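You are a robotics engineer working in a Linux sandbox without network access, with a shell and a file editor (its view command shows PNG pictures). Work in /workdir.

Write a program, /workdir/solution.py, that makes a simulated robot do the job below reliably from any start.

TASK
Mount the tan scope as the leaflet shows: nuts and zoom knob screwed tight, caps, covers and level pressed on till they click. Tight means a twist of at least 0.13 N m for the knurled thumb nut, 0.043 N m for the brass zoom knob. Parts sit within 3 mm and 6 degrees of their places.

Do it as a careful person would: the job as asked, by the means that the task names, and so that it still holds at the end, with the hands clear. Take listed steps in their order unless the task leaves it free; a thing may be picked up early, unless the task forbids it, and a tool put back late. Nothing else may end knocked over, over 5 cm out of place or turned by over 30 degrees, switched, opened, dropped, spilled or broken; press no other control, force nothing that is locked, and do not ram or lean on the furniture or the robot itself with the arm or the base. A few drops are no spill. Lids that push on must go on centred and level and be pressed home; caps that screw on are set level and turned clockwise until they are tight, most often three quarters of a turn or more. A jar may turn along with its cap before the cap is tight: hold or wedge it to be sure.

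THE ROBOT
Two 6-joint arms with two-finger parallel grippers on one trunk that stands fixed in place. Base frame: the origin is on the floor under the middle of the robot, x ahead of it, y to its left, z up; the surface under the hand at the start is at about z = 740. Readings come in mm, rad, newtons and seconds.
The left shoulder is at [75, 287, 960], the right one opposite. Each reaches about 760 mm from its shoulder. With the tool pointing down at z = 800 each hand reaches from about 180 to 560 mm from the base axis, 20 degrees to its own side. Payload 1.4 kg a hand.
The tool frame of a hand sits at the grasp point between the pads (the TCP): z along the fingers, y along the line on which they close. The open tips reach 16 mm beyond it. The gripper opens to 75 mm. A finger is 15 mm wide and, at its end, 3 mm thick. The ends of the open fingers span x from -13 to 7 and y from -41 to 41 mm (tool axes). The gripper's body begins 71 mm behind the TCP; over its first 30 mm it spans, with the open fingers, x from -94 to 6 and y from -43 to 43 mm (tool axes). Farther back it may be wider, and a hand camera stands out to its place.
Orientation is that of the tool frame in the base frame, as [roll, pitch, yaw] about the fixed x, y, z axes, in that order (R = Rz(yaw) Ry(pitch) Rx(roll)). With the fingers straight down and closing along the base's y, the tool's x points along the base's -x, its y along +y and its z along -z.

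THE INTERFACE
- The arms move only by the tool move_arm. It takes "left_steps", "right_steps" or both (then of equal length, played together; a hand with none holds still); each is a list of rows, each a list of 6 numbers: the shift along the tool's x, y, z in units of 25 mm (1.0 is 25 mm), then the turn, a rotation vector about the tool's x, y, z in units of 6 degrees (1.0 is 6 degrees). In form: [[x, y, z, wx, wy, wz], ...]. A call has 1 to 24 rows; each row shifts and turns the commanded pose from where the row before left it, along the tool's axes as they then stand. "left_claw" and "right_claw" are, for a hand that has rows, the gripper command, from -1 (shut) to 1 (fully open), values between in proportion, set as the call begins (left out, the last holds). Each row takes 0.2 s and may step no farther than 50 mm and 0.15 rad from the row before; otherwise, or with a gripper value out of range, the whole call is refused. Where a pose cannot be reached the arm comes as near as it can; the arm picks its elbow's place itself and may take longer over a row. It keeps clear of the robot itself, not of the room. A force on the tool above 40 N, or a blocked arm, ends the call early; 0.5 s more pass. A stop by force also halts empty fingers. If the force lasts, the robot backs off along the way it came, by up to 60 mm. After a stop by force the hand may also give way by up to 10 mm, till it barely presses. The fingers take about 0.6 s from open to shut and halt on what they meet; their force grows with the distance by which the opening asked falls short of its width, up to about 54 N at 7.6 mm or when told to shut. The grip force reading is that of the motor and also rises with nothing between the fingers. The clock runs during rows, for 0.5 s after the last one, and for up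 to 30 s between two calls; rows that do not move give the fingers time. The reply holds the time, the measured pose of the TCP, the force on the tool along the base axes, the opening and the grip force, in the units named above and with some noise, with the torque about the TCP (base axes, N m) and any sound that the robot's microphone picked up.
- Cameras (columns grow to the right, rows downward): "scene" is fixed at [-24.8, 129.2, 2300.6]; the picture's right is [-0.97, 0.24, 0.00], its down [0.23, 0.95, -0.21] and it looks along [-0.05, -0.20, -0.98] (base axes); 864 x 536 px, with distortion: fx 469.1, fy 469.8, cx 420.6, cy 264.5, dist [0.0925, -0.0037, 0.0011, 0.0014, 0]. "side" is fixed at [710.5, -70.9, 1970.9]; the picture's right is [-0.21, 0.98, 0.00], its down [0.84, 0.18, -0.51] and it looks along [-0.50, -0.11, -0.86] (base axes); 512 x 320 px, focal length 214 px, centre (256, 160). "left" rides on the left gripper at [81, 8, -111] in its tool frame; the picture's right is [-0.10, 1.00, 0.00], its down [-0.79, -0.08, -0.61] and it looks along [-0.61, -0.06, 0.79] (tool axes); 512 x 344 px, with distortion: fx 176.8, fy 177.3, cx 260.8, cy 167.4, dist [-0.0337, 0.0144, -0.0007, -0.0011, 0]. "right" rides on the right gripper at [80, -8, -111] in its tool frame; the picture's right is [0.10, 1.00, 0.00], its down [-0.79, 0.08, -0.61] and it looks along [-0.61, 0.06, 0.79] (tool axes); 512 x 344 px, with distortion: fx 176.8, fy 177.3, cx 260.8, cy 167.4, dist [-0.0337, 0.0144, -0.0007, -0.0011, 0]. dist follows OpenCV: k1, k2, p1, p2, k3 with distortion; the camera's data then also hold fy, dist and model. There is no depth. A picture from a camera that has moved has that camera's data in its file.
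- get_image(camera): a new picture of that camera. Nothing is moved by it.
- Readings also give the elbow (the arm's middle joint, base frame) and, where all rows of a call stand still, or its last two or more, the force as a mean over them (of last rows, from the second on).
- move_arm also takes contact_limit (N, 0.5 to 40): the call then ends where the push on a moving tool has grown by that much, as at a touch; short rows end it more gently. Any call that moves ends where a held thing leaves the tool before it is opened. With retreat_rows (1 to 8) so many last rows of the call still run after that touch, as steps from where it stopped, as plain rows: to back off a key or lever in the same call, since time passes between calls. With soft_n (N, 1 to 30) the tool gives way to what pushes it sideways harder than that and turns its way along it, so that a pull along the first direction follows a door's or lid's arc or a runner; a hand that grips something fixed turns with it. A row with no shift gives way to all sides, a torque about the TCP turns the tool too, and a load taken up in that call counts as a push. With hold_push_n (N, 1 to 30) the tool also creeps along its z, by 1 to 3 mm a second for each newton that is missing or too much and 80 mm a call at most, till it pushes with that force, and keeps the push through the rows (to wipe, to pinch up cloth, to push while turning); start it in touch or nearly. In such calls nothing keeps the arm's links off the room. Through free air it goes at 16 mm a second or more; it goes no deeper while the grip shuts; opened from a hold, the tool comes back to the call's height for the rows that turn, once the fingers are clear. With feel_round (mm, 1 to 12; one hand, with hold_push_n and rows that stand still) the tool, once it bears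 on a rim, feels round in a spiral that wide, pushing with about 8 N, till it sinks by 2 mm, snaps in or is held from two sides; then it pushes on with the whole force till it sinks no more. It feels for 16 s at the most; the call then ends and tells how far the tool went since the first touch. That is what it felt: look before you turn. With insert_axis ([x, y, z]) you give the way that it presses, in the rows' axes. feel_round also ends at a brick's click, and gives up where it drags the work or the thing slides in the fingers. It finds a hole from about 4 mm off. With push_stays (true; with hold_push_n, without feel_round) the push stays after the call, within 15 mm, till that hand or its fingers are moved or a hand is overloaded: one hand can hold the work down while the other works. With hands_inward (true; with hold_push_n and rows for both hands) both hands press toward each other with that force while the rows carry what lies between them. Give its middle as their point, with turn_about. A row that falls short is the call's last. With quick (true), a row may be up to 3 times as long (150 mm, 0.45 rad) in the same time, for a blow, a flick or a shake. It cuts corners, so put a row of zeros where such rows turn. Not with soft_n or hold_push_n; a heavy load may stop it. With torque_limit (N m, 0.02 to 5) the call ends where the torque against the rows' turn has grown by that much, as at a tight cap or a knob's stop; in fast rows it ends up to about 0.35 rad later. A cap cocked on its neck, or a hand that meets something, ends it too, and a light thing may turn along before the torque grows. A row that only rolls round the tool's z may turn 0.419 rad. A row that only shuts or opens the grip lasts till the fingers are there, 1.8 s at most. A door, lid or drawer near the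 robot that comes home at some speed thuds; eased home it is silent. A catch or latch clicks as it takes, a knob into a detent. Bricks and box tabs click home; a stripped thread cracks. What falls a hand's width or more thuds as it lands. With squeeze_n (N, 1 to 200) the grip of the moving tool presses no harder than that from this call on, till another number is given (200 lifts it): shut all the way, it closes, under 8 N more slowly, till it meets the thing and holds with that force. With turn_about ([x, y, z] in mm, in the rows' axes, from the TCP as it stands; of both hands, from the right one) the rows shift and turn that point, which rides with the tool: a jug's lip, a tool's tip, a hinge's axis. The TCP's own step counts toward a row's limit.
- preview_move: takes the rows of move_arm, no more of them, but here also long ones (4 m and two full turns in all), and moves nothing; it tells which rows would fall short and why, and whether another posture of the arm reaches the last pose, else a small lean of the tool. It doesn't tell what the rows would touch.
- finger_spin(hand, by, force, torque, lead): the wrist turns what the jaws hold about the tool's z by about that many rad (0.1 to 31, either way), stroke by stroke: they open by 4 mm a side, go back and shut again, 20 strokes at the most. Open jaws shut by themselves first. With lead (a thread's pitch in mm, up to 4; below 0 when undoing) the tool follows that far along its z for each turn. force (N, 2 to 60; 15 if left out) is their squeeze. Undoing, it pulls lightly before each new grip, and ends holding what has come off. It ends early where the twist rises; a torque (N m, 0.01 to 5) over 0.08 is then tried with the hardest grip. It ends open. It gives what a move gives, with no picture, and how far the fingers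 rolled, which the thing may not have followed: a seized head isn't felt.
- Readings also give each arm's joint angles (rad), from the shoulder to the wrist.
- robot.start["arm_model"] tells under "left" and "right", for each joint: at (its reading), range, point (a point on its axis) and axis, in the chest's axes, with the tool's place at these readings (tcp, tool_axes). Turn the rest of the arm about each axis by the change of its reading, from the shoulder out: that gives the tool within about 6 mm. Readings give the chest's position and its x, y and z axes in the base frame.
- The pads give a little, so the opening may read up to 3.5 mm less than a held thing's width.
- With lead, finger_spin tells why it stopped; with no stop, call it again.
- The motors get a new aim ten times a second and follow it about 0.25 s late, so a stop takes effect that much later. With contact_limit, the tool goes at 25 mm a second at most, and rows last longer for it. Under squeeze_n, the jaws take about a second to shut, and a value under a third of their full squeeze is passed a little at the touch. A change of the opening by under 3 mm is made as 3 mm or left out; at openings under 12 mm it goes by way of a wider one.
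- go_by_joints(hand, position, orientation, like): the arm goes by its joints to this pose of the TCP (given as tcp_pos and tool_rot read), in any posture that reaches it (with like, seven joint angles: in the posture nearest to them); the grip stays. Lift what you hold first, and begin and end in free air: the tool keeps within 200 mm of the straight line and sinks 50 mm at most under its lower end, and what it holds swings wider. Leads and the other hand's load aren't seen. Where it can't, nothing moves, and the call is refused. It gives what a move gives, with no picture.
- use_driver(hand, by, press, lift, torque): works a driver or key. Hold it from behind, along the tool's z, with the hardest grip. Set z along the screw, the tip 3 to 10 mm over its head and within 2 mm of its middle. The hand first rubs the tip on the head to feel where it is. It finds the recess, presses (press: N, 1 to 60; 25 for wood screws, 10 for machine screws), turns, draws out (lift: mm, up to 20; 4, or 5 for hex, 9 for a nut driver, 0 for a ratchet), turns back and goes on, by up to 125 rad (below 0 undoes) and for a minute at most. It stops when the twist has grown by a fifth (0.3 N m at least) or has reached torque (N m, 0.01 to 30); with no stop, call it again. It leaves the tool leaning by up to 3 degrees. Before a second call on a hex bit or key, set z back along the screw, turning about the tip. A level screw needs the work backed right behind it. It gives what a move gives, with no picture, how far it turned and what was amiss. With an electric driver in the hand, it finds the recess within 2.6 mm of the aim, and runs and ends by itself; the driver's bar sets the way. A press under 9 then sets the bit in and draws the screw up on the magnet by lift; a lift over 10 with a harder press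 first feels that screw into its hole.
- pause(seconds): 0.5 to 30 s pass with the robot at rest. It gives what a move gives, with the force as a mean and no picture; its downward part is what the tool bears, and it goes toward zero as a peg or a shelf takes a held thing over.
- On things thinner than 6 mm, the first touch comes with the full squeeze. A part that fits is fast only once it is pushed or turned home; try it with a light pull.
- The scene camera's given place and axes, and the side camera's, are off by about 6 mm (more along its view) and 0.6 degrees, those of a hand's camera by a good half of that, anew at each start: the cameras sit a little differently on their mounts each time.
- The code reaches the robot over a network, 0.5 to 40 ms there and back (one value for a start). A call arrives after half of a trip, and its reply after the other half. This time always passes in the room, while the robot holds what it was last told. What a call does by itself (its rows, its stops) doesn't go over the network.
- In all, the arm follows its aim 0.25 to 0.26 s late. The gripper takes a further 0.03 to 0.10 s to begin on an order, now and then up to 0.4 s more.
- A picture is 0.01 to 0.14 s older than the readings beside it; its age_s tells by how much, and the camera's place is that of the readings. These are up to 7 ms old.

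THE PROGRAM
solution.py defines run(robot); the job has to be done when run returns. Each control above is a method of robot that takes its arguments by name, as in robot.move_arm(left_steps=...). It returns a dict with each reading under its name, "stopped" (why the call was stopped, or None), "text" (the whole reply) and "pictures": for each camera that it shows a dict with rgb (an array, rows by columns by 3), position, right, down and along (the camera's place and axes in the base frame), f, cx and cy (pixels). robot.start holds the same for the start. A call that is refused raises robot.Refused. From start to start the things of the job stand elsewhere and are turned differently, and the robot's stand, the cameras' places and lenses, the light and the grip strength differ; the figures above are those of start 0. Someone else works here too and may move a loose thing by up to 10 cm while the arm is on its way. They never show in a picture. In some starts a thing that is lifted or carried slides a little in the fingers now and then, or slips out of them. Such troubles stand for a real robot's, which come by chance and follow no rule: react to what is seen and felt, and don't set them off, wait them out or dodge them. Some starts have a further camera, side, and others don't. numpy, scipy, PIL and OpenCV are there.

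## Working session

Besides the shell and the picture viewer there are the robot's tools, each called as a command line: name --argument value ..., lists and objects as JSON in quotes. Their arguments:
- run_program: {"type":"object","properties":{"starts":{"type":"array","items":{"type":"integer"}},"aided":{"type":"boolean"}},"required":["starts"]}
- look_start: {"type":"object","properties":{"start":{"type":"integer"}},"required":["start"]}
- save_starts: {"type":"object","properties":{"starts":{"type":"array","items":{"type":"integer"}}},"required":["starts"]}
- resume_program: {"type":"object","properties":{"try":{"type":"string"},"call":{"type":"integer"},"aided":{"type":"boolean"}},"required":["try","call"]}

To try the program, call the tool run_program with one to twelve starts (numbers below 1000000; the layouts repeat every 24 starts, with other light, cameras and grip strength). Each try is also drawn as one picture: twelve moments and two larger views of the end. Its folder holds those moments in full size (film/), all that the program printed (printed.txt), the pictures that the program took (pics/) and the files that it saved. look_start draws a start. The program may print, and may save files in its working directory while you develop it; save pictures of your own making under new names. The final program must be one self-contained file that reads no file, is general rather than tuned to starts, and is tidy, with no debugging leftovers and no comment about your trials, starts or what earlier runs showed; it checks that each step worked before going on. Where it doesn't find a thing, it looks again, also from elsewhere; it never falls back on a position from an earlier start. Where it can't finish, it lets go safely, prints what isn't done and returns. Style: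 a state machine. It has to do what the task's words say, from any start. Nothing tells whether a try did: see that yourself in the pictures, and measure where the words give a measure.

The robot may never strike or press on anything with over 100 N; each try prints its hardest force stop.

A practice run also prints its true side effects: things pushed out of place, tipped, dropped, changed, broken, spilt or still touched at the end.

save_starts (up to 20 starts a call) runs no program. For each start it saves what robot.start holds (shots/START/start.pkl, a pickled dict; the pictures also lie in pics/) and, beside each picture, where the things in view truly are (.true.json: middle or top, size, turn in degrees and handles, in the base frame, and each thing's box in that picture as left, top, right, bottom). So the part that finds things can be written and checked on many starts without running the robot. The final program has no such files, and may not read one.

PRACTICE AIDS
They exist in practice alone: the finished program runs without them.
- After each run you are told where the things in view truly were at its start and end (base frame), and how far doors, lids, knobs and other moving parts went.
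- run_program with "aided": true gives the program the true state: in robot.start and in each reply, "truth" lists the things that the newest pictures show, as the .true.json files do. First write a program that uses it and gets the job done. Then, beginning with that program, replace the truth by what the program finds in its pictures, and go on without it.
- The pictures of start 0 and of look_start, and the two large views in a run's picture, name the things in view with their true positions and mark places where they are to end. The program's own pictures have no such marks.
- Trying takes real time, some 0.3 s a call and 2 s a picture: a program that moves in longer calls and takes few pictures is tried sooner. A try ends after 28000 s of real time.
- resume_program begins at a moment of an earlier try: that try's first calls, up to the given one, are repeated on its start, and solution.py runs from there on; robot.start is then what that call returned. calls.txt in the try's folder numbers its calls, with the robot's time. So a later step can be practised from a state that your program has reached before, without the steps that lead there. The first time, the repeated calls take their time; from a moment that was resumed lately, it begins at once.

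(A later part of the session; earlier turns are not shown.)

```bash
cd /workdir; cat src/j_plan.py src/k_kit.py
```

```text
# ---------------------------------------------------------------------------
# Planning: routes through free air, and grips that suit both ends of a move
# ---------------------------------------------------------------------------

BACK_OFF = 30.0
# The hand camera's line of sight to what the fingers hold.
SIGHT = Hull(np.vstack([box_corners(span(x, 3), span(0, 5), span(z, 3)) for x, z in ((80, -111), (12, -8))]))


def joint_path(corners):
    """A finely sampled path along joint-space corners, with the corners rounded."""
    path = [corners[0]]
    for start, end in zip(corners, corners[1:]):
        count = math.ceil(np.abs(end - start) @ (500, 450, 350, 250, 150, 100) / 25)
        path += [start + (end - start) * k / count for k in range(1, count + 1)]
    path = np.array(path)
    for _ in range(3):
        path[1:-1] = (path[:-2] + 2 * path[1:-1] + path[2:]) / 4
    return path


def route(world, arm, goal, opening):
    """The lowest joint path to a tool pose that keeps the hand and its load clear."""
    openings = sorted((round(opening), round(arm.hand.opening)))
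    hulls = list(hand_hulls(*openings))
    if arm.held:
        hulls.append(Hull(apply(arm.held.local, arm.held.mesh.vertices)))
    corners = np.vstack([hull.corners for hull in hulls])
    clearance, other = Clearance(world, [arm.held]), world.other(arm)
    beside = other.balls_at(other.tool, other.hand.opening)
    ends = [(arm.links.joints, arm.tool), (arm.joints_for(goal), goal)]

    def rise(joints, tool, height, way):
        lift = height - apply(clearance.to_board @ tool, corners)[:, 2].min()
        lifts = np.linspace(0, max(lift, 0), math.ceil(max(lift, 0) / 20) + 1)[1:]
        tools = [shifted(tool, Z * step + way * min(step / 60, 1)) for step in lifts]
        return [joints] + [np.clip(arm.joints_for(above), LOWEST + 0.04, HIGHEST - 0.04) for above in tools]

    def lack(path):
        """By how much a path comes too close to the things, the trunk or the other arm."""
        tools = arm.tool_at(path)
        balls = Balls(arm.side, path, openings[1])
        rooms = np.array([[clearance.of(hulls, tool) for tool in tools], balls.room_at_trunk(), balls.room_beside(beside)])
        needs = np.array([[22], [12 + 2 * arm.shyness(goal)], [50]])
        for end in (0, -1):
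            needs = np.minimum(needs, rooms[:, [end]] - 3 + 0.1 * np.linalg.norm(tools[:, :3, 3] - tools[end, :3, 3], axis=1))
        return ((needs - rooms) * [[1], [0.7], [0.2]]).max()

    options = []
    for way, height in itertools.product((0 * X, 50 * X, 80 * arm.sign * Y), (-50, 60, 100, 130, 160, 200, 250)):
        path = joint_path(rise(*ends[0], height, way) + rise(*ends[1], height, way)[::-1])
        options.append((lack(path), path))
        if options[-1][0] <= 0:
            break
    worst, path = min(options, key=lambda option: round(option[0]))
    if worst > 6:
        raise Trouble("no free way for the %s hand" % arm.side)
    return path


def reach_cost(arm, tools):
    """Grows towards the joints' limits; infinite out of reach and on the other arm's side."""
    room = room_in_joints(arm.joints_for(tools))
    wrists = tools[:, :3, 3] - tools[:, :3, :3] @ WRIST_TO_TCP
    own_side = np.minimum(tools[:, 1, 3] * arm.sign, wrists[:, 1] * arm.sign) > -230
    return np.where((room > 0.03) & own_side, 0.12 / np.maximum(room, 0.03), np.inf)


def crowding(arm, tools, opening, others=()):
    """A cost for coming near the trunk, or near the other arm in any of some postures."""
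    balls = arm.balls_at(tools, opening)
    room = balls.room_at_trunk()
    costs = np.where(room > 8, np.maximum(25 - room, 0) / 8, np.inf) + arm.shyness(tools)
    if others:
        room = np.min([balls.room_beside(other) for other in others], 0)
        costs = costs + np.where(room > 10, np.maximum(55 - room, 0) / 10, np.inf)
    return costs


def cheapest(clearance, tools, costs, free):
    """The index of the cheapest tool pose that passes a test and stays over the board, or None."""
    for index in np.argsort(costs)[:300]:
        if costs[index] < 20 and free(tools[index]) and clearance.overhang(tools[index]) < 40:
            return index
    return None


VIEW_ANGLES = np.mgrid[-90:91:15, -20:61:10, -30:31:30].reshape(3, -1).T
VIEW_AXES = np.array([hand_axes(*angles) for angles in VIEW_ANGLES])


def vantage(world, arms, points, distance, without=(), across=None, others=(), besides=()):
    """An arm and a tool pose from which its camera sees some points, past the fingers and past the
    things: from above, or else across a line of sight. Gives None where there is no such pose."""
    bodies = [body for body in world.bodies() if body not in without and body not in [arm.hand for arm in arms]]
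    clearance, target, options = Clearance(world, besides=besides), points.mean(0), []
    for arm in arms:
        tools, costs = [], []
        for aside, farther in itertools.product((0, -25, 25), (1, 1.3)):
            ray = rot(Y, -17) @ rot(X, aside) @ Z
            sights = VIEW_AXES @ ray
            tools.append(pose(target - VIEW_AXES @ (arm.mount[:3, 3] + distance * farther * ray), VIEW_AXES))
            slant = np.arccos(-sights[:, 2]) / DEG
            costs.append(np.abs(VIEW_ANGLES) @ (1 / 60, 0, 1 / 60) + abs(aside) / 25 + 5 * (farther - 1)
                         + (np.abs(slant - 10) / 15 if across is None else slant / 40 + 5 * (sights @ across) ** 2))
        tools = np.concatenate(tools)
        costs = np.concatenate(costs) + reach_cost(arm, tools) - arm.sign * target[1] / 200
        tools, costs = tools[costs < 12], costs[costs < 12]
        if len(tools):
            costs += 4 * crowding(arm, tools, WIDEST, others)
            for point in points:
                rays = (tools @ arm.mount)[:, :3, 3] - point
                depths = cast([(body.mesh, shifted(body.pose, -point)) for body in bodies], flatten(rays))[0]
                costs += 8 * (depths < rays[:, 2]) / len(points)
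            index = cheapest(clearance, tools, costs, lambda tool: clearance.of(hand_hulls(0, WIDEST), tool) > 24)
            options += [] if index is None else [(costs[index], arm, tools[index])]
    return min(options, key=lambda option: option[0])[1:] if options else None


def marks_of(mesh, frame):
    """A few points spread over a shape."""
    return apply(frame, mesh.cloud[np.linspace(0, len(mesh.cloud) - 1, 8).astype(int)])


BRACE_AXES = np.array([hand_axes(*angles) for angles in np.mgrid[-120:121:20, -45:46:15, -45:46:15].reshape(3, -1).T])


def brace_pose(world, arm, points, others):
    """A tool pose in which the shut fingertips stand on one of some points, the first if they can; or None."""
    tips = box_corners(FINGER[-1][1:3], (-FINGER[-1][4], FINGER[-1][4]), FINGER[-1][:1])
    reach = BRACE_AXES @ tips.mean(0)
    reach[:, 2] = (BRACE_AXES @ tips.T)[:, 2].min(1)
    tools = np.concatenate([pose(point - reach, BRACE_AXES) for point in points])
    above = tools + pose(BACK_OFF * Z) - pose()
    levers = np.linalg.norm((tools[:, :3, :3] @ (WRIST_TO_TCP + tips.mean(0)))[:, :2], axis=1)
    costs = np.maximum(reach_cost(arm, tools), reach_cost(arm, above)) + levers / 50
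    costs[len(BRACE_AXES):] += 1
    tools, above, costs = (value[costs < 15] for value in (tools, above, costs))
    costs += np.maximum(crowding(arm, tools, 0, others), crowding(arm, above, 0, others))
    clearance = Clearance(world)
    index = cheapest(clearance, tools, costs, lambda tool: clearance.of_hand(hand_hulls(0, 0), shifted(tool, 6 * Z)) > 3)
    return None if index is None else tools[index]


class Grip:
    """A tool pose in a part's frame, with the part's width between the pads about a point of it."""

    def __init__(self, local, point, width, cost=0.0, play=13.0):
        self.local, self.point, self.width, self.cost = local, np.array(point, float), width, cost
        self.opening = min(width + play, WIDEST)
        self.hulls = hand_hulls(width, self.opening)
        self.corners = np.vstack([hull.corners for hull in self.hulls])

    def fits(self, mesh):
        """Whether only the pads touch the part."""
        points = apply(inverse(self.local), mesh.cloud).T
        return all(hull.distance(points, 8) > margin ** 2 - 1.9 for hull, margin in zip(self.hulls, HULL_MARGINS))


def grip_at(point, closing, approach, width, depth, **details):
    """The point lies between the pads, 'depth' beyond the TCP."""
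    axes = np.array([np.cross(closing, approach), closing, approach]).T
    return Grip(pose(np.asarray(point) - axes @ (-1, 0, depth), axes), point, width, **details)


class Stance:
    """One way for a hand to be at a part: the part's frame, the tool's pose, and what it costs."""

    def __init__(self, frame, tool, cost):
        self.frame, self.tool, self.cost = frame, tool, cost


class Site:
    """A place where a part is taken or left: its equally good frames there, and the way up from them."""

    def __init__(self, clearance, frames, way_up=BACK_OFF * Z):
        self.clearance, self.frames, self.way_up = clearance, frames, way_up
        self.leasts, self.stances = {}, {}

    def tools(self, grip):
        """The part's frames, the tool's poses and their costs. The fingers should close level."""
        tools = self.frames @ grip.local
        return self.frames, tools, 8 * np.abs(tools[:, 2, 1])

    def passages(self, tools):
        """The other poses that the tool has to take here."""
        raised = tools.copy()
        raised[..., :3, 3] += self.way_up
        return [tools @ pose((0, 0, -BACK_OFF)), raised]

    def options(self, arm, grip):
        """As 'tools', with the cost of reaching them added."""
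        frames, tools, costs = self.tools(grip)
        reach = reach_cost(arm, np.concatenate([tools] + self.passages(tools)))
        above = self.clearance.over_floor(grip.corners, tools).min(1) > 1
        return frames, tools, np.where(above, costs + reach.reshape(-1, len(tools)).max(0), np.inf)

    def least(self, arm, grip):
        """A lower bound of the stance's cost."""
        if (arm, grip) not in self.leasts:
            self.leasts[arm, grip] = self.options(arm, grip)[2].min()
        return self.leasts[arm, grip]

    def stance(self, arm, grip):
        """The cheapest stance that is clear of everything, or None."""
        if (arm, grip) not in self.stances:
            self.stances[arm, grip] = self.best_stance(arm, grip)
        return self.stances[arm, grip]

    def best_stance(self, arm, grip):
        frames, tools, costs = self.options(arm, grip)
        best, bound = None, 20.0
        for index in np.argsort(costs):
            if costs[index] >= bound - 0.2:
                break
            gap, poses = math.inf, [tools[index]] + self.passages(tools[index])
            for tool in poses:
                gap = min(gap, self.clearance.of_hand(grip.hulls, tool)) if gap > 1 else gap
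            if gap > 1 and costs[index] + 10 / gap - 1.5 < bound:
                cost = (costs[index] + max(10 / gap - 1.5, 0) + self.clearance.overhang(poses[0]) / 25
                        + crowding(arm, np.array(poses), grip.opening).max()
                        + 2 * (self.clearance.of([SIGHT], poses[0]) < 0))
                if cost < bound:
                    best, bound = Stance(frames[index], poses[0], cost), cost
        return best


class Source(Site):
    """Where a part lies. A light one that is only to be laid down again may be taken askew."""

    def __init__(self, clearance, part, askew=False):
        super().__init__(clearance, part.pose @ part.mesh.spins)
        light = not part.mesh.round and part.kind != "scope"
        self.slants = [0, 7, -7, 14, -14, 21, -21, 28, -28] if askew and light else [0]

    def tools(self, grip):
        frames, tools, costs = super().tools(grip)
        if len(self.slants) == 1:
            return frames, tools, costs
        slanted = []
        for slant, (frame, tool) in itertools.product(self.slants, zip(frames, tools)):
            point = apply(frame, grip.point)
            slanted.append(pose(point, rot(unit(np.cross(tool[:3, 1], Z)), slant)) @ pose(-point) @ tool)
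        count = len(self.slants)
        return (np.tile(frames, (count, 1, 1)), np.array(slanted),
                np.tile(costs, count) + np.repeat(np.abs(self.slants) / 6, len(frames)))


class Seat(Site):
    """Where a step's part is to go."""

    def __init__(self, clearance, step, seat):
        super().__init__(clearance, seat @ SHAPES[step.kind].spins, (step.entry + 15) * seat[:3, 2])
        self.step, self.seat = step, seat

    def tools(self, grip):
        drops = np.repeat(self.step.drops, len(self.frames))
        frames = np.tile(self.frames, (len(self.step.drops), 1, 1))
        frames[:, :3, 3] += np.outer(drops, self.seat[:3, 2])
        lever = math.hypot(*grip.local[:2, 2]) if self.step.snaps else 0
        return frames, frames @ grip.local, (drops - drops[0]) / 5 + lever

    def passages(self, tools):
        twist = self.seat @ pose(rotation=rot(Z, -self.step.twist)) @ inverse(self.seat)
        return super().passages(tools) + ([twist @ tools] if self.step.twist else [])

    def drop_of(self, stance):
        return apply(inverse(self.seat), stance.frame[:3, 3])[2]


def steady_rests(part):
    """The attitudes in which a part is laid down: upright, or on its side."""
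    rests = part.mesh.rests
    if part.kind == "scope":
        return [rest for rest in rests if 0.75 < rest[2, 2] < 0.95]
    upright = [rest for rest in rests if rest[2, 2] > 0.999 and part.kind not in ("nut", "knob")]
    return upright + [rest for rest in rests if abs(rest[2, 2]) < 0.04 and (part.mesh.round or abs(rest[2, 1]) > 0.999)]


def free_sites(world, part, clearance):
    """Ways to lay a part down again on some roomy spots of the board; the scope also has its cradle."""
    cell, corner = 5.0, -BOARD_HALF - 200
    free = np.zeros(np.int32(-2 * corner / cell), np.uint8)
    free[40:-40, 40:-40] = 1
    taken = np.clip((apply(clearance.to_board, clearance.things)[:, :2] - corner) / cell, 0, np.array(free.shape) - 1)
    free[tuple(taken.astype(int).T)] = 0
    rooms = cell * cv2.distanceTransform(free, cv2.DIST_L2, 3)
    spots = np.mgrid[-120:121:15, -330:331:15, 0:1].reshape(3, -1).T
    places = apply(world.board.pose, spots)
    remoteness = np.abs(places[:, 0] - 360) / 12 + np.abs(np.abs(places[:, 1]) - 170) / 15
    frames = [ON_STANDS["scope"] @ pose(rotation=rot(Z, yaw)) for yaw in (0, 180) if part.kind == "scope"]
    for rest in steady_rests(part):
        for yaw in range(0, 360 // len(part.mesh.spins) if rest[2, 2] > 0.999 else 360, 30):
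            laid = pose(rotation=rot(Z, yaw)) @ pose(-apply(rest, part.mesh.centre) * (1, 1, 0)) @ rest
            foot = np.unique(np.rint(apply(laid, part.mesh.cloud)[:, :2] / 10) * 10, axis=0)
            room = rooms[tuple(np.moveaxis((spots[:, None, :2] + foot - corner) / cell, -1, 0).astype(int))].min(1)
            chosen = []
            for index in np.argsort(remoteness - np.minimum(room, 50)):
                if len(chosen) < 3 and room[index] > 16 and all(norm(spots[index] - spot) > 130 for spot in chosen):
                    chosen.append(spots[index])
            frames += [shifted(laid, spot) for spot in chosen]
    return [Site(clearance, world.board.pose @ frame @ part.mesh.spins) for frame in frames]


class Move:
    """An arm takes a part with one grip at one site and leaves it at another."""

    def __init__(self, arm, grip, start, end):
        self.arm, self.grip, self.site = arm, grip, end
        self.take, self.leave = start.stance(arm, grip), start.stance(arm, grip) and end.stance(arm, grip)
        self.cost = grip.cost + self.take.cost + self.leave.cost if self.leave else math.inf


def plan_move(ways, start, end, bound=30.0):
    """The cheapest move by any of these (arm, grip) pairs, or None."""
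    best = None
    leasts = [grip.cost + start.least(arm, grip) + end.least(arm, grip) for arm, grip in ways]
    for index in np.argsort(leasts):
        if leasts[index] >= bound - 0.2:
            break
        move = Move(*ways[index], start, end)
        if move.cost < bound:
            best, bound = move, move.cost
    return best


def least_cost(ways, site, bound):
    """What the cheapest stance at a site costs, up to the bound."""
    for arm, grip in sorted(ways, key=lambda way: way[1].cost + site.least(*way)):
        if grip.cost + site.least(arm, grip) < bound and site.stance(arm, grip):
            bound = min(bound, grip.cost + site.stance(arm, grip).cost)
    return bound


def plan_detour(ways, start, stops, end, bound):
    """The first of the two moves by way of the best of the stops, at the cost of both, or None."""
    def handy(site):
        usable = [way for way in ways if site.least(*way) < bound and site.stance(*way)]
        return sorted(usable, key=lambda way: way[1].cost + site.stance(*way).cost)[:60]

    def least(usable, site, stop):
        return min([math.inf] + [grip.cost + site.stance(arm, grip).cost + stop.least(arm, grip) for arm, grip in usable])

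    takes, gives, best = handy(start), handy(end), None
    leasts = [least(takes, start, stop) + least(gives, end, stop) for stop in stops]
    for index in np.argsort(leasts)[:20]:
        first = leasts[index] < bound - 0.5 and plan_move(takes, start, stops[index], bound)
        second = first and plan_move(gives, stops[index], end, bound - first.cost)
        if second:
            first.cost += second.cost
            best, bound = first, first.cost
    return best


def plan_nearer(ways, start, stops, mesh, seat):
    """The best move to any of the stops, with a liking for those turned most like the seat; or None."""
    best, bound = None, 40.0
    for stop in sorted(stops, key=lambda stop: mesh.turn_between(stop.frames[0], seat)):
        turned = mesh.turn_between(stop.frames[0], seat) / 15
        move = turned < bound - 1 and plan_move(ways, start, stop, bound - turned)
        if move:
            best, bound = move, move.cost + turned
    return best


# ---------------------------------------------------------------------------
# The leaflet's steps, and the grips that suit each part
# ---------------------------------------------------------------------------

PITCH = 0.8


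class Thread:
    """loose: how far above its seat the part stands before it is turned; top and width: of its head;
    snug and firm: the twists in N m that end the running down and the tightening."""

    def __init__(self, loose, top, width, snug, firm):
        self.loose, self.top, self.width, self.snug, self.firm = loose, top, width, snug, firm


class Step:
    """A part's seat in its host's frame. Above the seat, the part meets the host's rim at 'entry'
    and is surely in below 'inside', no more than 'play' to the side. It is let go at one of the
    'drops'. A thread too short to be felt is tried by a 'twist' and a pull. Against a push from
    the side, the work is held down at one of the 'braces', in the jig's frame."""

    def __init__(self, name, kind, host, seat, entry, inside, play=2.6, drops=(0.0,), snaps=False,
                 thread=None, twist=0, braces=()):
        self.name, self.kind, self.host, self.seat = name, kind, host, seat
        self.entry, self.inside, self.play = entry, inside, play
        self.snaps, self.thread, self.twist, self.braces = snaps, thread, twist, braces
        self.drops = (thread.loose,) if thread else drops
        self.falls = len(drops) > 1


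NUT_THREAD = Thread(loose=4.7, top=14.5, width=20.4, snug=0.1, firm=0.27)
KNOB_THREAD = Thread(loose=4.0, top=17.0, width=14.0, snug=0.04, firm=0.085)
NUT_HEIGHT = SADDLE_TOP + EAR + 14.2
CAP_TOP = [(0, 0, AXIS_HEIGHT + 38.7)]
NUT_TOPS = [(x, y, NUT_HEIGHT + NUT_THREAD.top) for x in (-STUD_X, STUD_X) for y in (-STUD_Y, STUD_Y)]
STEPS = [
    Step("scope", "scope", "jig", pose((0, 0, AXIS_HEIGHT)), 20, 3, play=1.5),
    Step("red strap", "red strap", "jig", pose((0, -STUD_Y, SADDLE_TOP)), 15.7, 12.5, drops=(4, 7, 10)),
    Step("plain strap", "plain strap", "jig", pose((0, STUD_Y, SADDLE_TOP)), 15.7, 12.5, drops=(4, 7, 10)),
    *(Step("%s %s nut" % (side, end), "nut", "jig", pose((x, y, NUT_HEIGHT)), 9.2, 7, thread=NUT_THREAD)
      for side, x in (("far", STUD_X), ("near", -STUD_X)) for end, y in (("right", -STUD_Y), ("left", STUD_Y))),
    Step("zoom knob", "knob", "scope", pose((0, BOSS_Y, 40)), 6.3, 9, thread=KNOB_THREAD, twist=50),
    Step("large cap", "large cap", "scope", pose((0, 0, 28.7)), 13.8, 9.5, snaps=True),
    Step("small cap", "small cap", "scope", pose((-28.7, 0, 0), rot(Y, -90)), 12, 8, snaps=True,
         braces=CAP_TOP + NUT_TOPS),
    Step("big cover", "big cover", "scope", pose((0, -159, 0), rot(X, 90)), 13, 9, snaps=True, braces=CAP_TOP),
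    Step("small cover", "small cover", "scope", pose((0, 159, 0), rot(X, -90)), 13, 9, snaps=True, braces=CAP_TOP),
    Step("level", "level", "red strap", pose((0, 0, SEAT_TOP - 8)), 8, 5, snaps=True),
]


def leaned(point, closing, width, leans, depths=(9, 11.5), cost=0.0, lean_cost=0.02, start=-Z, **details):
    """Grips from above the part, leaned about the closing line, with the camera on either side."""
    return [grip_at(point, sign * closing, rot(closing, lean) @ start, width, depth,
                    cost=cost + lean_cost * abs(lean) + 0.3 * (depth - depths[0]), **details)
            for lean in leans for sign in (1, -1) for depth in depths]


def round_grips(height, width, length, depths=(9, 11)):
    """Grips across a round part at some height of it, also for tight places, and grips from end to end."""
    rim = (-max(width / 2 - 7, 0), 0, 0)
    return (leaned((0, 0, height), Y, width, range(0, 181, 10), depths, lean_cost=0)
            + leaned((0, 0, height), Y, width, range(0, 181, 15), depths[-1:], cost=3, lean_cost=0, play=6)
            + leaned(rim, Z, length, [0], (9, 11.5), cost=2, start=X))


def scope_grips():
    """Across its saddle, by its top turret, or round its tube from any side."""
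    saddle = leaned((-6, 0, 0), X, 48.4, range(-50, 51, 10), (9,))
    turret = [leaned((0, 0, 27), rot(Z, yaw) @ X, 22, range(-30, 31, 10), (9,), cost=7) for yaw in range(0, 180, 45)]
    tube = [leaned((0, y, 0), rot(Y, roll) @ X, 30, (-15, 0, 15), (8,), cost=5, start=rot(Y, roll) @ -Z)
            for y in (-31, 31) for roll in range(0, 360, 15)]
    return sum(turret + tube, saddle)


@functools.cache
def grips_of(kind):
    slight, steep, sideways = range(0, 51, 10), range(0, 136, 15), range(-45, 46, 15)
    ends = leaned((0, 0, 4.5), X, 71.6, steep, (9, 12), cost=6, lean_cost=0)
    ears = [grip for x in (-28, 28) for grip in leaned((x, -1, EAR / 2), Z, EAR, sideways, (9,), cost=1, start=Y)]
    grips = {
        "scope": scope_grips,
        "red strap": lambda: (leaned((0, 0, 22), Y, 19.6, slight) + ends + ears
                              + leaned((0, 0, 24.5), X, 21.6, steep, (10, 12), cost=1, lean_cost=0)),
        "plain strap": lambda: leaned((0, 0, 17.5), Y, 19.6, slight, (8,)) + ends + ears,
        "level": lambda: (leaned((0, 0, 15), Y, 15.2, slight, (10, 12))
                          + leaned((0, 0, 14), X, 29.2, steep, (10, 12), cost=0.5, lean_cost=0)
                          + leaned((0, -1, 14), Z, 12, sideways, (9, 11.5), cost=2, start=Y)),
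        "nut": lambda: round_grips(8.7, 20.4, 29) + leaned((0, 0, -7), Y, 10.8, (120, 135, 150), cost=1),
        "knob": lambda: round_grips(10, 14, 34, (9, 12)) + leaned((0, 0, 3), Y, 14, (120, 135, 150), (11, 13), cost=1),
        "large cap": lambda: round_grips(2.5, 33.8, 20),
        "small cap": lambda: round_grips(2.5, 28, 19.4),
        "big cover": lambda: round_grips(1, 58, 17.4, (8,)),
        "small cover": lambda: round_grips(1, 47.2, 17.4, (8,)),
    }[kind]()
    return [grip for grip in grips if grip.fits(SHAPES[kind])]
```

```bash
cd /workdir; cat src/h_world.py src/i_search.py
```

```text
# ---------------------------------------------------------------------------
# The scene: looking at it and keeping clear of it
# ---------------------------------------------------------------------------

TABLE_TOP = 740.0
LYING = spreads((2, 2, 0.5), (0.6, 0.6, 8))
PROPPED = spreads((3, 3, 4), (10, 10, 8))
CREEP = spreads((0.2, 0.03, 0.2), (0.05, 0.4, 0.05))
PART_KINDS = ["scope", "red strap", "plain strap", "nut", "nut", "nut", "nut", "knob",
              "large cap", "small cap", "big cover", "small cover", "level"]


def fingertips_only(edges):
    return (edges.local[:, 2] > -38) & (edges.local[:, 0] > -30) & (edges.outward != 0)


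class World:
    def __init__(self, robot):
        self.belief = belief = Belief()
        self.heard = []
        self.arms = [Arm(robot, belief, side, self.heard) for side in ("left", "right")]
        self.board = Body(belief, "board", spread=spreads(0, 0))
        self.table = Body(belief, "table", self.board, spreads(0, 0))
        self.stands = Body(belief, "stands", self.board, spreads((0.5, 0.5, 0.2), 0.03))
        self.jig = Body(belief, "jig", self.board, spreads((1, 1, 0.2), (0.1, 0.1, 0.3)))
        self.fixtures = [self.board, self.table, self.stands, self.jig]
        self.parts = [Body(belief, kind) for kind in PART_KINDS]

    def part(self, kind):
        return next(part for part in self.parts if part.kind == kind)

    def other(self, arm):
        return self.arms[arm is self.arms[0]]

    def bodies(self):
        return [body for body in self.fixtures + self.parts + [arm.hand for arm in self.arms] if body.found]

    def missing(self):
        return [part for part in self.parts if not part.found]

    def resting(self):
        """The parts that have been found and aren't in a hand."""
        return [part for part in self.parts if part.found and not isinstance(part.parent, Hand)]

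    def on_board(self, body):
        return inverse(self.board.pose) @ body.pose

    def scene(self, arm):
        """Each body's mesh and its pose before an arm's camera."""
        eye = inverse(arm.camera.pose)
        return [(body.mesh, eye @ body.pose) for body in self.bodies()]

    def locate_board(self, pictures):
        """Lays one picture of each hand flat on the table and slides the board's outline over their green."""
        cell, top = 6.0, TABLE_TOP + BOARD_THICKNESS
        places = np.moveaxis(np.mgrid[40:820:cell, -800:800:cell, top:top + 1], 0, -1)[:, :, 0]
        green = np.zeros(places.shape[:2], np.float32)
        for arm, picture in zip(self.arms, pictures):
            flat = flatten(apply(inverse(arm.camera.pose), places))
            pixels = picture.pixels(flat)
            tones = tone(picture.sample(picture.opponent, pixels))
            seen = picture.inside(pixels) & (np.abs(flat) < 1.8).all(-1) & (tones[..., 0] > math.log(80))
            green += np.clip((0.04 - tones[..., 1]) / 0.06, -1, 1) * seen
        half = np.rint(BOARD_HALF / cell).astype(int) + 8
        offsets = np.moveaxis(np.mgrid[-half[0]:half[0] + 1, -half[1]:half[1] + 1], 0, -1) * cell
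        best = 0.0
        for yaw in range(-9, 10, 3):
            beyond = (np.abs(offsets @ rot(Z, yaw)[:2, :2]) - BOARD_HALF).max(-1)
            scores = cv2.matchTemplate(green, np.float32((beyond < 0) - 0.7 * (np.abs(beyond - 20) < 20)), cv2.TM_CCORR)
            if scores.max() > best:
                best = scores.max()
                middle = places[tuple(np.unravel_index(scores.argmax(), scores.shape) + half)]
                self.board.set(None, pose(middle, rot(Z, yaw)), spreads((22, 22, 2), (0.1, 0.1, 2.5)))
        return best * cell ** 2 > BOARD_HALF.prod()

    def picture(self, arm, picture):
        """A new picture with the colour cast taken out, by the board's green."""
        picture = picture or arm.picture()
        pixels = np.mgrid[4:picture.width:9, 4:picture.height:9].reshape(2, -1).T
        material = cast(self.scene(arm), picture.flat(pixels))[2]
        colours = picture.rgb[pixels[:, 1], pixels[:, 0]][material == MATERIAL["green"]]
        colours = colours[(colours[:, 1] > 0.97 * colours.max(1)) & (colours[:, 1] > 45)]
        if len(colours) > 60:
            arm.gain = np.array(LOOKS["green"][0]) / np.median(colours, 0)
        picture.balance(np.ones(3) if arm.gain is None else arm.gain)
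        return picture

    def fit(self, arm, picture, group, jolt=None):
        """Fits bodies to a picture as one; a jolt is further doubt of the first, along its parent's axes."""
        bodies, body = self.bodies(), group[0]
        doubt = body.doubt_against(arm.camera) + fit_bias(body.mesh, inverse(arm.camera.pose) @ body.pose)
        if jolt is not None:
            axes = both(arm.camera.pose).T @ both(body.parent.pose if body.parent else np.eye(4))
            doubt = doubt + axes @ np.diag(jolt ** 2) @ axes.T
        return Fit(picture, self.scene(arm), [bodies.index(member) for member in group], doubt,
                   fingertips_only if body.kind == "hand" else None)

    def learn(self, arm, body, fit, extra=np.zeros(6)):
        bias = fit_bias(body.mesh, inverse(arm.camera.pose) @ body.pose) + np.diag(extra ** 2)
        self.belief.learn(body.motion_against(arm.camera), *fit.softened(bias))

    def jolts_of(self, body):
        """How far a body may have been moved unnoticed: a little, or a good deal."""
        if body is self.board:
            return [spreads((4, 4, 0.1), (0.02, 0.02, 0.6))]
        if body is self.jig:
            return [spreads((4, 4, 0.1), (0.05, 0.05, 3)), spreads((16, 16, 0.1), (0.05, 0.05, 9))]
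        if isinstance(body.parent, Hand):
            return [spreads((2.5, 0.4, 2.5), (2, 8, 2)), spreads((5, 0.5, 5), (4, 16, 4))]
        return [spreads((2.5, 2.5, 1.5), (3, 3, 5))]

    def refit(self, arm, picture, body, fit):
        """A poor fit gives way to a clearly better one farther off."""
        for jolt, poor in zip(self.jolts_of(body), (0.62, 0.3)):
            if fit.share < poor and fit.amount > 15:
                wide = self.fit(arm, picture, [body], jolt)
                if wide.amount > 15 and wide.share > max(1.2 * fit.share + 0.05, 0.35):
                    body.loosen(jolt)
                    return wide
        return fit

    def look(self, arm, watch=(), picture=None):
        """Takes a picture and corrects the belief by it. Watched bodies may have been jolted."""
        picture = self.picture(arm, picture)
        if np.trace(self.board.doubt_against(arm.camera)[3:, 3:]) > (1.2 * DEG) ** 2:
            standing = [part for part in self.resting() if part.parent is self.board]
            fit = self.fit(arm, picture, [self.board, self.stands, self.jig] + standing)
            if fit.share > 0.2:
                self.learn(arm, self.board, fit, spreads(1.0, 0.3))
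        held = [part for part in self.parts if isinstance(part.parent, Hand)]
        for part in held:
            part.loosen(CREEP)
        fits = {}
        for body in [self.jig, self.board, self.stands] + self.resting() + held + [arm.hand] * (not arm.held):
            fits[body] = self.fit(arm, picture, [body])
            if body in (self.jig, self.board, *held, *watch):
                fits[body] = self.refit(arm, picture, body, fits[body])
            if fits[body].good:
                self.learn(arm, body, fits[body])
        return View(self, arm, picture, fits)

    def floors(self, points):
        """The height of what a thing would lie on, at points of the board's frame."""
        on_jig = (np.abs(apply(inverse(self.jig.local), points)[..., :2]) < PLATE_HALF).all(-1)
        on_board = (np.abs(points[..., :2]) < BOARD_HALF).all(-1)
        return np.where(on_jig, PLATE_TOP, np.where(on_board, 0.0, -BOARD_THICKNESS))

    def bears(self, mesh, local):
        """Whether a thing would lie on something here, and not in it."""
        points = apply(local, mesh.cloud)
        gaps = points[:, 2] - self.floors(points)
        return gaps.min() < 3 and (gaps < -2.5).mean() < 0.06


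class View:
    """A picture with each body's fit, and the places that the board and the hands had before its camera."""

    def __init__(self, world, arm, picture, fits):
        self.picture, self.fits = picture, fits
        self.eye = inverse(arm.camera.pose) @ world.board.pose
        self.moving = [(body.mesh, inverse(arm.camera.pose) @ body.pose)
                       for other in world.arms for body in (other.hand, other.held) if body]
        self.guesses = {}


class Clearance:
    """Measures how far the hand stays from what stands on the table now, and from some (mesh, pose) pairs."""

    def __init__(self, world, without=(), besides=()):
        things = [(body.mesh, body.pose) for body in [world.stands, world.jig] + world.parts
                  if body.found and body not in without]
        self.things = np.vstack([apply(frame, mesh.cloud) for mesh, frame in things + list(besides)])
        self.points = np.vstack([self.things, apply(world.board.pose, BOARD_RIM)]).T.copy()
        self.to_board = inverse(world.board.pose)

    def over_floor(self, corners, tools):
        """How far each corner is from the board and the table, at one tool pose or a stack of them."""
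        frames = self.to_board @ tools
        x, y, z = np.moveaxis(frames[..., :3, :3] @ corners.T + frames[..., :3, 3:], -2, 0)
        beside = np.maximum(np.abs(x) - BOARD_HALF[0], np.abs(y) - BOARD_HALF[1])
        return np.minimum(z + BOARD_THICKNESS, np.maximum(z, beside))

    def gaps(self, hulls, tool, limits):
        """Each hull's distance from the table and the things on it, up to its limit."""
        corners = [hull.corners for hull in hulls]
        every, starts = np.vstack(corners), np.cumsum([0] + [len(part) for part in corners[:-1]])
        floors = np.minimum.reduceat(self.over_floor(every, tool), starts)
        extent, undo = apply(tool, every), inverse(tool)
        near = undo[:3, :3] @ within(self.points, extent.min(0) - 25, extent.max(0) + 25) + undo[:3, 3:]
        return np.minimum(floors, [hull.distance(near, limit) for hull, limit in zip(hulls, limits)])

    def of(self, hulls, tool):
        return self.gaps(hulls, tool, [25.0] * len(hulls)).min()

    def of_hand(self, hulls, tool):
        """The fingertips' clearance; the rest of the hand needs more, so its clearance counts less."""
        return (self.gaps(hulls, tool, 8 * HULL_MARGINS) / HULL_MARGINS).min()

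    def overhang(self, tool):
        """How far the hand reaches out over the board's far side and ends, where other things may stand."""
        corners = apply(self.to_board @ tool, np.vstack([hull.corners for hull in hand_hulls(40, 40)]))
        far = corners[:, 0] - 0.3 * corners[:, 2] - BOARD_HALF[0]
        ends = np.abs(corners[:, 1]) - 0.5 * corners[:, 2] - BOARD_HALF[1]
        return max(far.max(), ends.max(), 0.0)


# ---------------------------------------------------------------------------
# Finding parts: whatever the known scene doesn't explain is matched against their shapes
# ---------------------------------------------------------------------------

# How the board's stands hold some of the parts. These are only the first guesses to be tested.
ON_STANDS = {
    "scope": pose((110, 215, 34.4)),
    "knob": pose((-20, -370, 24)),
    "small cap": pose((-70, 281, 14), rot(Y, -90)),
    "big cover": pose((-74, -164, 29), rot(X, 90)),
    "small cover": pose((-59, 364, 23.6), rot(X, -90)),
}
STANDING = spreads((2, 2, 0.5), (1, 1, 2))
VIEW_ERROR = np.diag(spreads(0.7, 0.7) ** 2)


def grown(mask, pixels):
    return cv2.dilate(np.uint8(mask), np.ones((2 * pixels + 1,) * 2)) > 0


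def usualness(mesh, local):
    """Most parts stand upright and nuts lie flat; another attitude has to fit clearly better."""
    usual = 90 if mesh is SHAPES["nut"] else 0
    return 1.0 if abs(angle_between(local[:3, 2], Z) - usual) < 4 else 0.85


class Search:
    """One view, set against the scene without some of its parts."""

    def __init__(self, world, view, without=()):
        self.world, self.picture, self.eye = world, view.picture, view.eye
        picture, self.camera = view.picture, inverse(view.eye)[:3, 3]
        self.tones = tone(picture.opponent)
        self.flat = np.float32(picture.flat(np.moveaxis(np.mgrid[:picture.height, :picture.width][::-1], 0, -1)))
        self.scene = [(body.mesh, self.eye @ world.on_board(body))
                      for body in world.fixtures + world.resting() if body not in without] + view.moving
        coarse = self.flat[::2, ::2]
        self.depth, owner, material = (
            np.kron(np.float32(value).reshape(coarse.shape[:2]), np.ones((2, 2), "f"))[:picture.height, :picture.width]
            for value in cast(self.scene, coarse.reshape(-1, 2))[:3])
        self.background = np.full(material.shape, -np.inf, "f")
        for index in np.unique(material).astype(int):
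            near = grown(material == index, 2)
            self.background[near] = np.maximum(self.background[near], likelihood(self.tones[near], index))
        self.on_table = (owner >= 0) & (owner < len(world.fixtures))
        self.known_odds = {}

    def odds(self, material):
        """For each pixel, up to 1: whether it looks more like this material than like the scene.
        Steel may mirror the scene, so less speaks against it."""
        if material not in self.known_odds:
            rival = np.maximum(self.background, likelihood(tone(PALETTE)[material], material) - 4.5)
            least = -0.55 if material == MATERIAL["steel"] else -1
            self.known_odds[material] = np.float32(np.clip((likelihood(self.tones, material) - rival) / 2.5, least, 1))
        return self.known_odds[material]

    def any_odds(self, mesh, window=...):
        return np.max([self.odds(material)[window] for material in mesh.colours], 0)

    def shows(self, mesh, local):
        middle = apply(self.eye @ local, mesh.centre)
        return middle[2] > 40 and np.abs(flatten(middle)).max() < 1.8 and self.picture.inside(
            self.picture.pixels(flatten(middle)))

    def window(self, mesh, local):
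        """The rows and columns that the mesh covers, with a margin."""
        pixels = self.picture.pixels(flatten(apply(self.eye @ local, mesh.vertices)))
        low = np.clip(pixels.min(0) - 5, 0, 1e4).astype(int)
        high = np.clip(pixels.max(0) + 6, 0, 1e4).astype(int)
        stride = 1 + int(mesh.radius * self.picture.focal[0] / norm(apply(self.eye @ local, mesh.centre)) / 36)
        return slice(low[1], high[1], stride), slice(low[0], high[0], stride)

    def stamp(self, mesh, local, window):
        """The mesh's depth and material at each pixel of a window."""
        flat = self.flat[window]
        depth, _, material, _ = cast([(mesh, self.eye @ local)], flat.reshape(-1, 2))
        return depth.reshape(flat.shape[:2]), material.reshape(flat.shape[:2])

    def refine(self, mesh, local, cover):
        """Fits the mesh's outline near a pose of some covariance. Gives the new pose and covariance, and the fit."""
        axes, frame = both(self.eye), self.eye @ local
        fit = Fit(self.picture, self.scene + [(mesh, frame)], [len(self.scene)], axes @ cover @ axes.T + VIEW_ERROR)
        if fit.good:
            information, pull = fit.softened(fit_bias(mesh, frame) + VIEW_ERROR)
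            cover = cover @ np.linalg.inv(np.eye(6) + axes.T @ information @ axes @ cover)
            local = nudged(local, cover @ axes.T @ pull)
        return local, cover, fit

    def count(self, mesh, local):
        """The pixels that speak for the mesh at a pose less those against it, and how many it covers."""
        if not self.shows(mesh, local):
            return 0.0, 0.0
        window = self.window(mesh, local)
        depth, material = self.stamp(mesh, local, window)
        seen = depth < self.depth[window] + 2
        score = sum(self.odds(index)[window][seen & (material == index)].sum() for index in np.unique(material))
        score -= 0.7 * np.maximum(self.any_odds(mesh, window)[grown(seen, 3) & ~grown(seen, 1)], 0).sum()
        return max(score, -0.3 * seen.sum()) * window[0].step ** 2, seen.sum() * window[0].step ** 2

    def place_of(self, blob):
        return apply(inverse(self.eye), np.median(rays_of(self.flat[blob]) * self.depth[blob][:, None], 0))

    def blobs(self, mesh, region):
        """Masks of unexplained patches that have the mesh's colours and about its size."""
        odd = (cv2.blur(self.any_odds(mesh), (3, 3)) > 0) & self.on_table
        count, labels = cv2.connectedComponents(cv2.morphologyEx(np.uint8(odd), cv2.MORPH_OPEN, np.ones((3, 3))))
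        areas = np.bincount(labels[labels > 0], (self.depth[labels > 0] / self.picture.focal[0]) ** 2, count)
        sizes = np.sort(np.ptp(mesh.vertices, axis=0))
        fitting = (areas > 0.25 * sizes[0] * sizes[1]) & (areas < 6 * sizes[1] * sizes[2])
        masks = (labels == label for label in np.flatnonzero(fitting))
        return [mask for mask in masks if region(self.place_of(mask))]

    def point_at(self, pixel, height):
        """Where a pixel's ray passes a height above the board."""
        ray = rays_of(self.picture.flat(pixel)) @ self.eye[:3, :3]
        return self.camera + ray * (height - self.camera[2]) / ray[2]

    def slide(self, mesh, local, reach):
        """Slides the mesh's image about by some pixels. Gives the best score, its shift and the image's area."""
        window = self.window(mesh, local)
        material, stride = self.stamp(mesh, local, window)[1], window[0].step
        if not material.any():
            return 0, np.zeros(2), 1
        slack = stride * math.ceil(reach / stride)
        rows, columns = (np.clip(part.start - slack + stride * np.arange(size + 2 * slack // stride), 0, limit - 1)
                         for part, size, limit in zip(window, material.shape, self.depth.shape))
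        scores = sum(cv2.matchTemplate(self.odds(index)[np.ix_(rows, columns)], np.float32(material == index), cv2.TM_CCORR)
                     for index in np.unique(material[material > 0]))
        shift = np.array(np.unravel_index(scores.argmax(), scores.shape)[::-1]) * stride - slack
        return scores.max() * stride ** 2, shift, np.count_nonzero(material) * stride ** 2

    def layings(self, mesh, blob):
        """The best few ways to lay the mesh over a blob, at the height of the board."""
        pixels = np.argwhere(blob)[:, ::-1]
        results = []
        for rest in mesh.rests:
            middle = apply(rest, mesh.centre)
            place = self.point_at(pixels.mean(0), middle[2])
            step = 360 / np.clip(round(mesh.radius), 16, 72)
            for yaw in np.arange(0, 360 / len(mesh.spins) if abs(rest[2, 2]) > 0.99 else 360, step):
                local = pose(place, rot(Z, yaw)) @ pose(-middle) @ rest
                score, shift, area = self.slide(mesh, local, 2 + np.ptp(pixels, axis=0).max() / 3)
                if score > 0.15 * area:
                    results.append((score * usualness(mesh, local), local, place, shift))
        best = []
        results.sort(key=lambda result: -result[0])
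        for score, local, place, shift in results:
            if score > 0.75 * results[0][0] and all(mesh.turn_between(local, other) > 40 for other in best):
                best.append(shifted(local, self.point_at(pixels.mean(0) + shift, place[2]) - place))
        return best[:3]

    def guesses(self, mesh, region):
        """Poses in which the mesh might lie in a region of the board's frame, each with its spread.
        Near an edge it may lie on either level, or be propped up between them."""
        found = []
        for local in (local for blob in self.blobs(mesh, region) for local in self.layings(mesh, blob)):
            ray = apply(local, mesh.centre) - self.camera
            for floor in (-BOARD_THICKNESS, 0, PLATE_TOP):
                moved = shifted(local, ray * floor / ray[2])
                floors = self.world.floors(apply(moved, mesh.hull.corners))
                if floor in floors:
                    found += [(moved, LYING), (moved, PROPPED)]
        return found


class Sighting:
    """A part of some kind fitted near a pose to several views, and how well it explains them."""

    def __init__(self, searches, kind, local, spread):
        mesh, cover, fits = SHAPES[kind], np.diag(spread ** 2), []
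        searches = sorted((search for search in searches if search.shows(mesh, local)),
                          key=lambda search: norm(search.camera - local[:3, 3]))[:3]
        for search in searches:
            local, cover, fit = search.refine(mesh, local, cover)
            fits.append(fit)
        self.kind, self.local, self.spread = kind, local, np.sqrt(np.diag(cover)) + spreads((0.7, 0.7, 0), (0, 0, 1))
        score, area = np.sum([(0, 0)] + [search.count(mesh, local) for search in searches], 0)
        self.share = sum(fit.share * fit.amount for fit in fits) / max(sum(fit.amount for fit in fits), 1)
        self.quality = score / max(area, 1)
        self.merit = score * (0.5 + self.share) * usualness(mesh, local) * (0.92 if spread is PROPPED else 1)
        self.convincing = self.merit > 70 and self.quality + self.share > 0.72 and self.quality > 0.15 and self.share > 0.25


def work_area(place):
    return (np.abs(place[:2] - (20, 0)) < BOARD_HALF + (68, 50)).all()


def overlap(mesh, frame, other, other_frame):
    """Whether two shapes would take up much the same room."""
    if norm(apply(frame, mesh.centre) - apply(other_frame, other.centre)) > mesh.radius + other.radius:
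        return False
    if mesh.radius > other.radius:
        return overlap(other, other_frame, mesh, frame)
    points = apply(inverse(other_frame) @ frame, mesh.cloud)
    if other is SHAPES["scope"]:
        return (np.hypot(points[:, 0], points[:, 2]) < 14).mean() > 0.2
    return (other.hull.gaps(points.T) < 1).mean() > 0.2


def adopt(world, sightings):
    """Gives missing parts the places of the best convincing sightings, as far as those are free."""
    for sighting in sorted(sightings, key=lambda sighting: -sighting.merit):
        part = next((part for part in world.missing() if part.kind == sighting.kind), None)
        if part and sighting.convincing and not any(
                overlap(part.mesh, sighting.local, other.mesh, world.on_board(other)) for other in world.resting()):
            part.set(world.board, sighting.local, sighting.spread)
            part.found = True


def distinct(mesh, guesses):
    """The guesses, less those that repeat an earlier one."""
    kept = []
    for local, spread in guesses:
        if not any(spread is own and norm(local[:3, 3] - other[:3, 3]) < 3 and mesh.turn_between(local, other) < 14
                   for other, own in kept):
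            kept.append((local, spread))
    return kept


def discover(world, views):
    """Looks for the missing parts in some views: on their stands, where they last were, and all over the work area."""
    def kinds():
        return sorted({part.kind for part in world.missing()})

    searches = [Search(world, view) for view in views]
    standing = [Sighting(searches, kind, ON_STANDS[kind], STANDING) for kind in kinds() if kind in ON_STANDS]
    adopt(world, [sighting for sighting in standing if sighting.quality + sighting.share > 0.9])
    if any(sighting.kind not in kinds() for sighting in standing):
        searches.clear()
        searches += [Search(world, view) for view in views if kinds()]
    sightings = standing + [Sighting(searches, part.kind, world.on_board(part), spread)
                            for part in world.missing() if part.parent for spread in (LYING, PROPPED)]
    for kind in kinds():
        for view, search in zip(views, searches):
            if kind not in view.guesses:
                view.guesses[kind] = search.guesses(SHAPES[kind], work_area)
        guesses = distinct(SHAPES[kind], [guess for view in views for guess in view.guesses[kind]])
        fitted = [Sighting(searches, kind, *guess) for guess in guesses]
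        sightings += [sighting for sighting in fitted if world.bears(SHAPES[kind], sighting.local)]
    adopt(world, sightings)
    return not kinds()


def confirm(world, view, part):
    """Whether a close view shows the part as it is believed to lie, and no other attitude fits better."""
    search, mesh, local = Search(world, view, [part]), part.mesh, world.on_board(part)
    here = Sighting([search], part.kind, local, spreads(0.7, 1.5))
    if not here.convincing or part.kind == "scope":
        return here.convincing
    rivals = [Sighting([search], part.kind, *guess)
              for guess in search.guesses(mesh, lambda place: norm((place - local[:3, 3])[:2]) < mesh.radius + 25)]
    return not any(rival.merit > 1.12 * here.merit and mesh.turn_between(rival.local, local) > 35
                   and overlap(mesh, rival.local, mesh, local) for rival in rivals)
```

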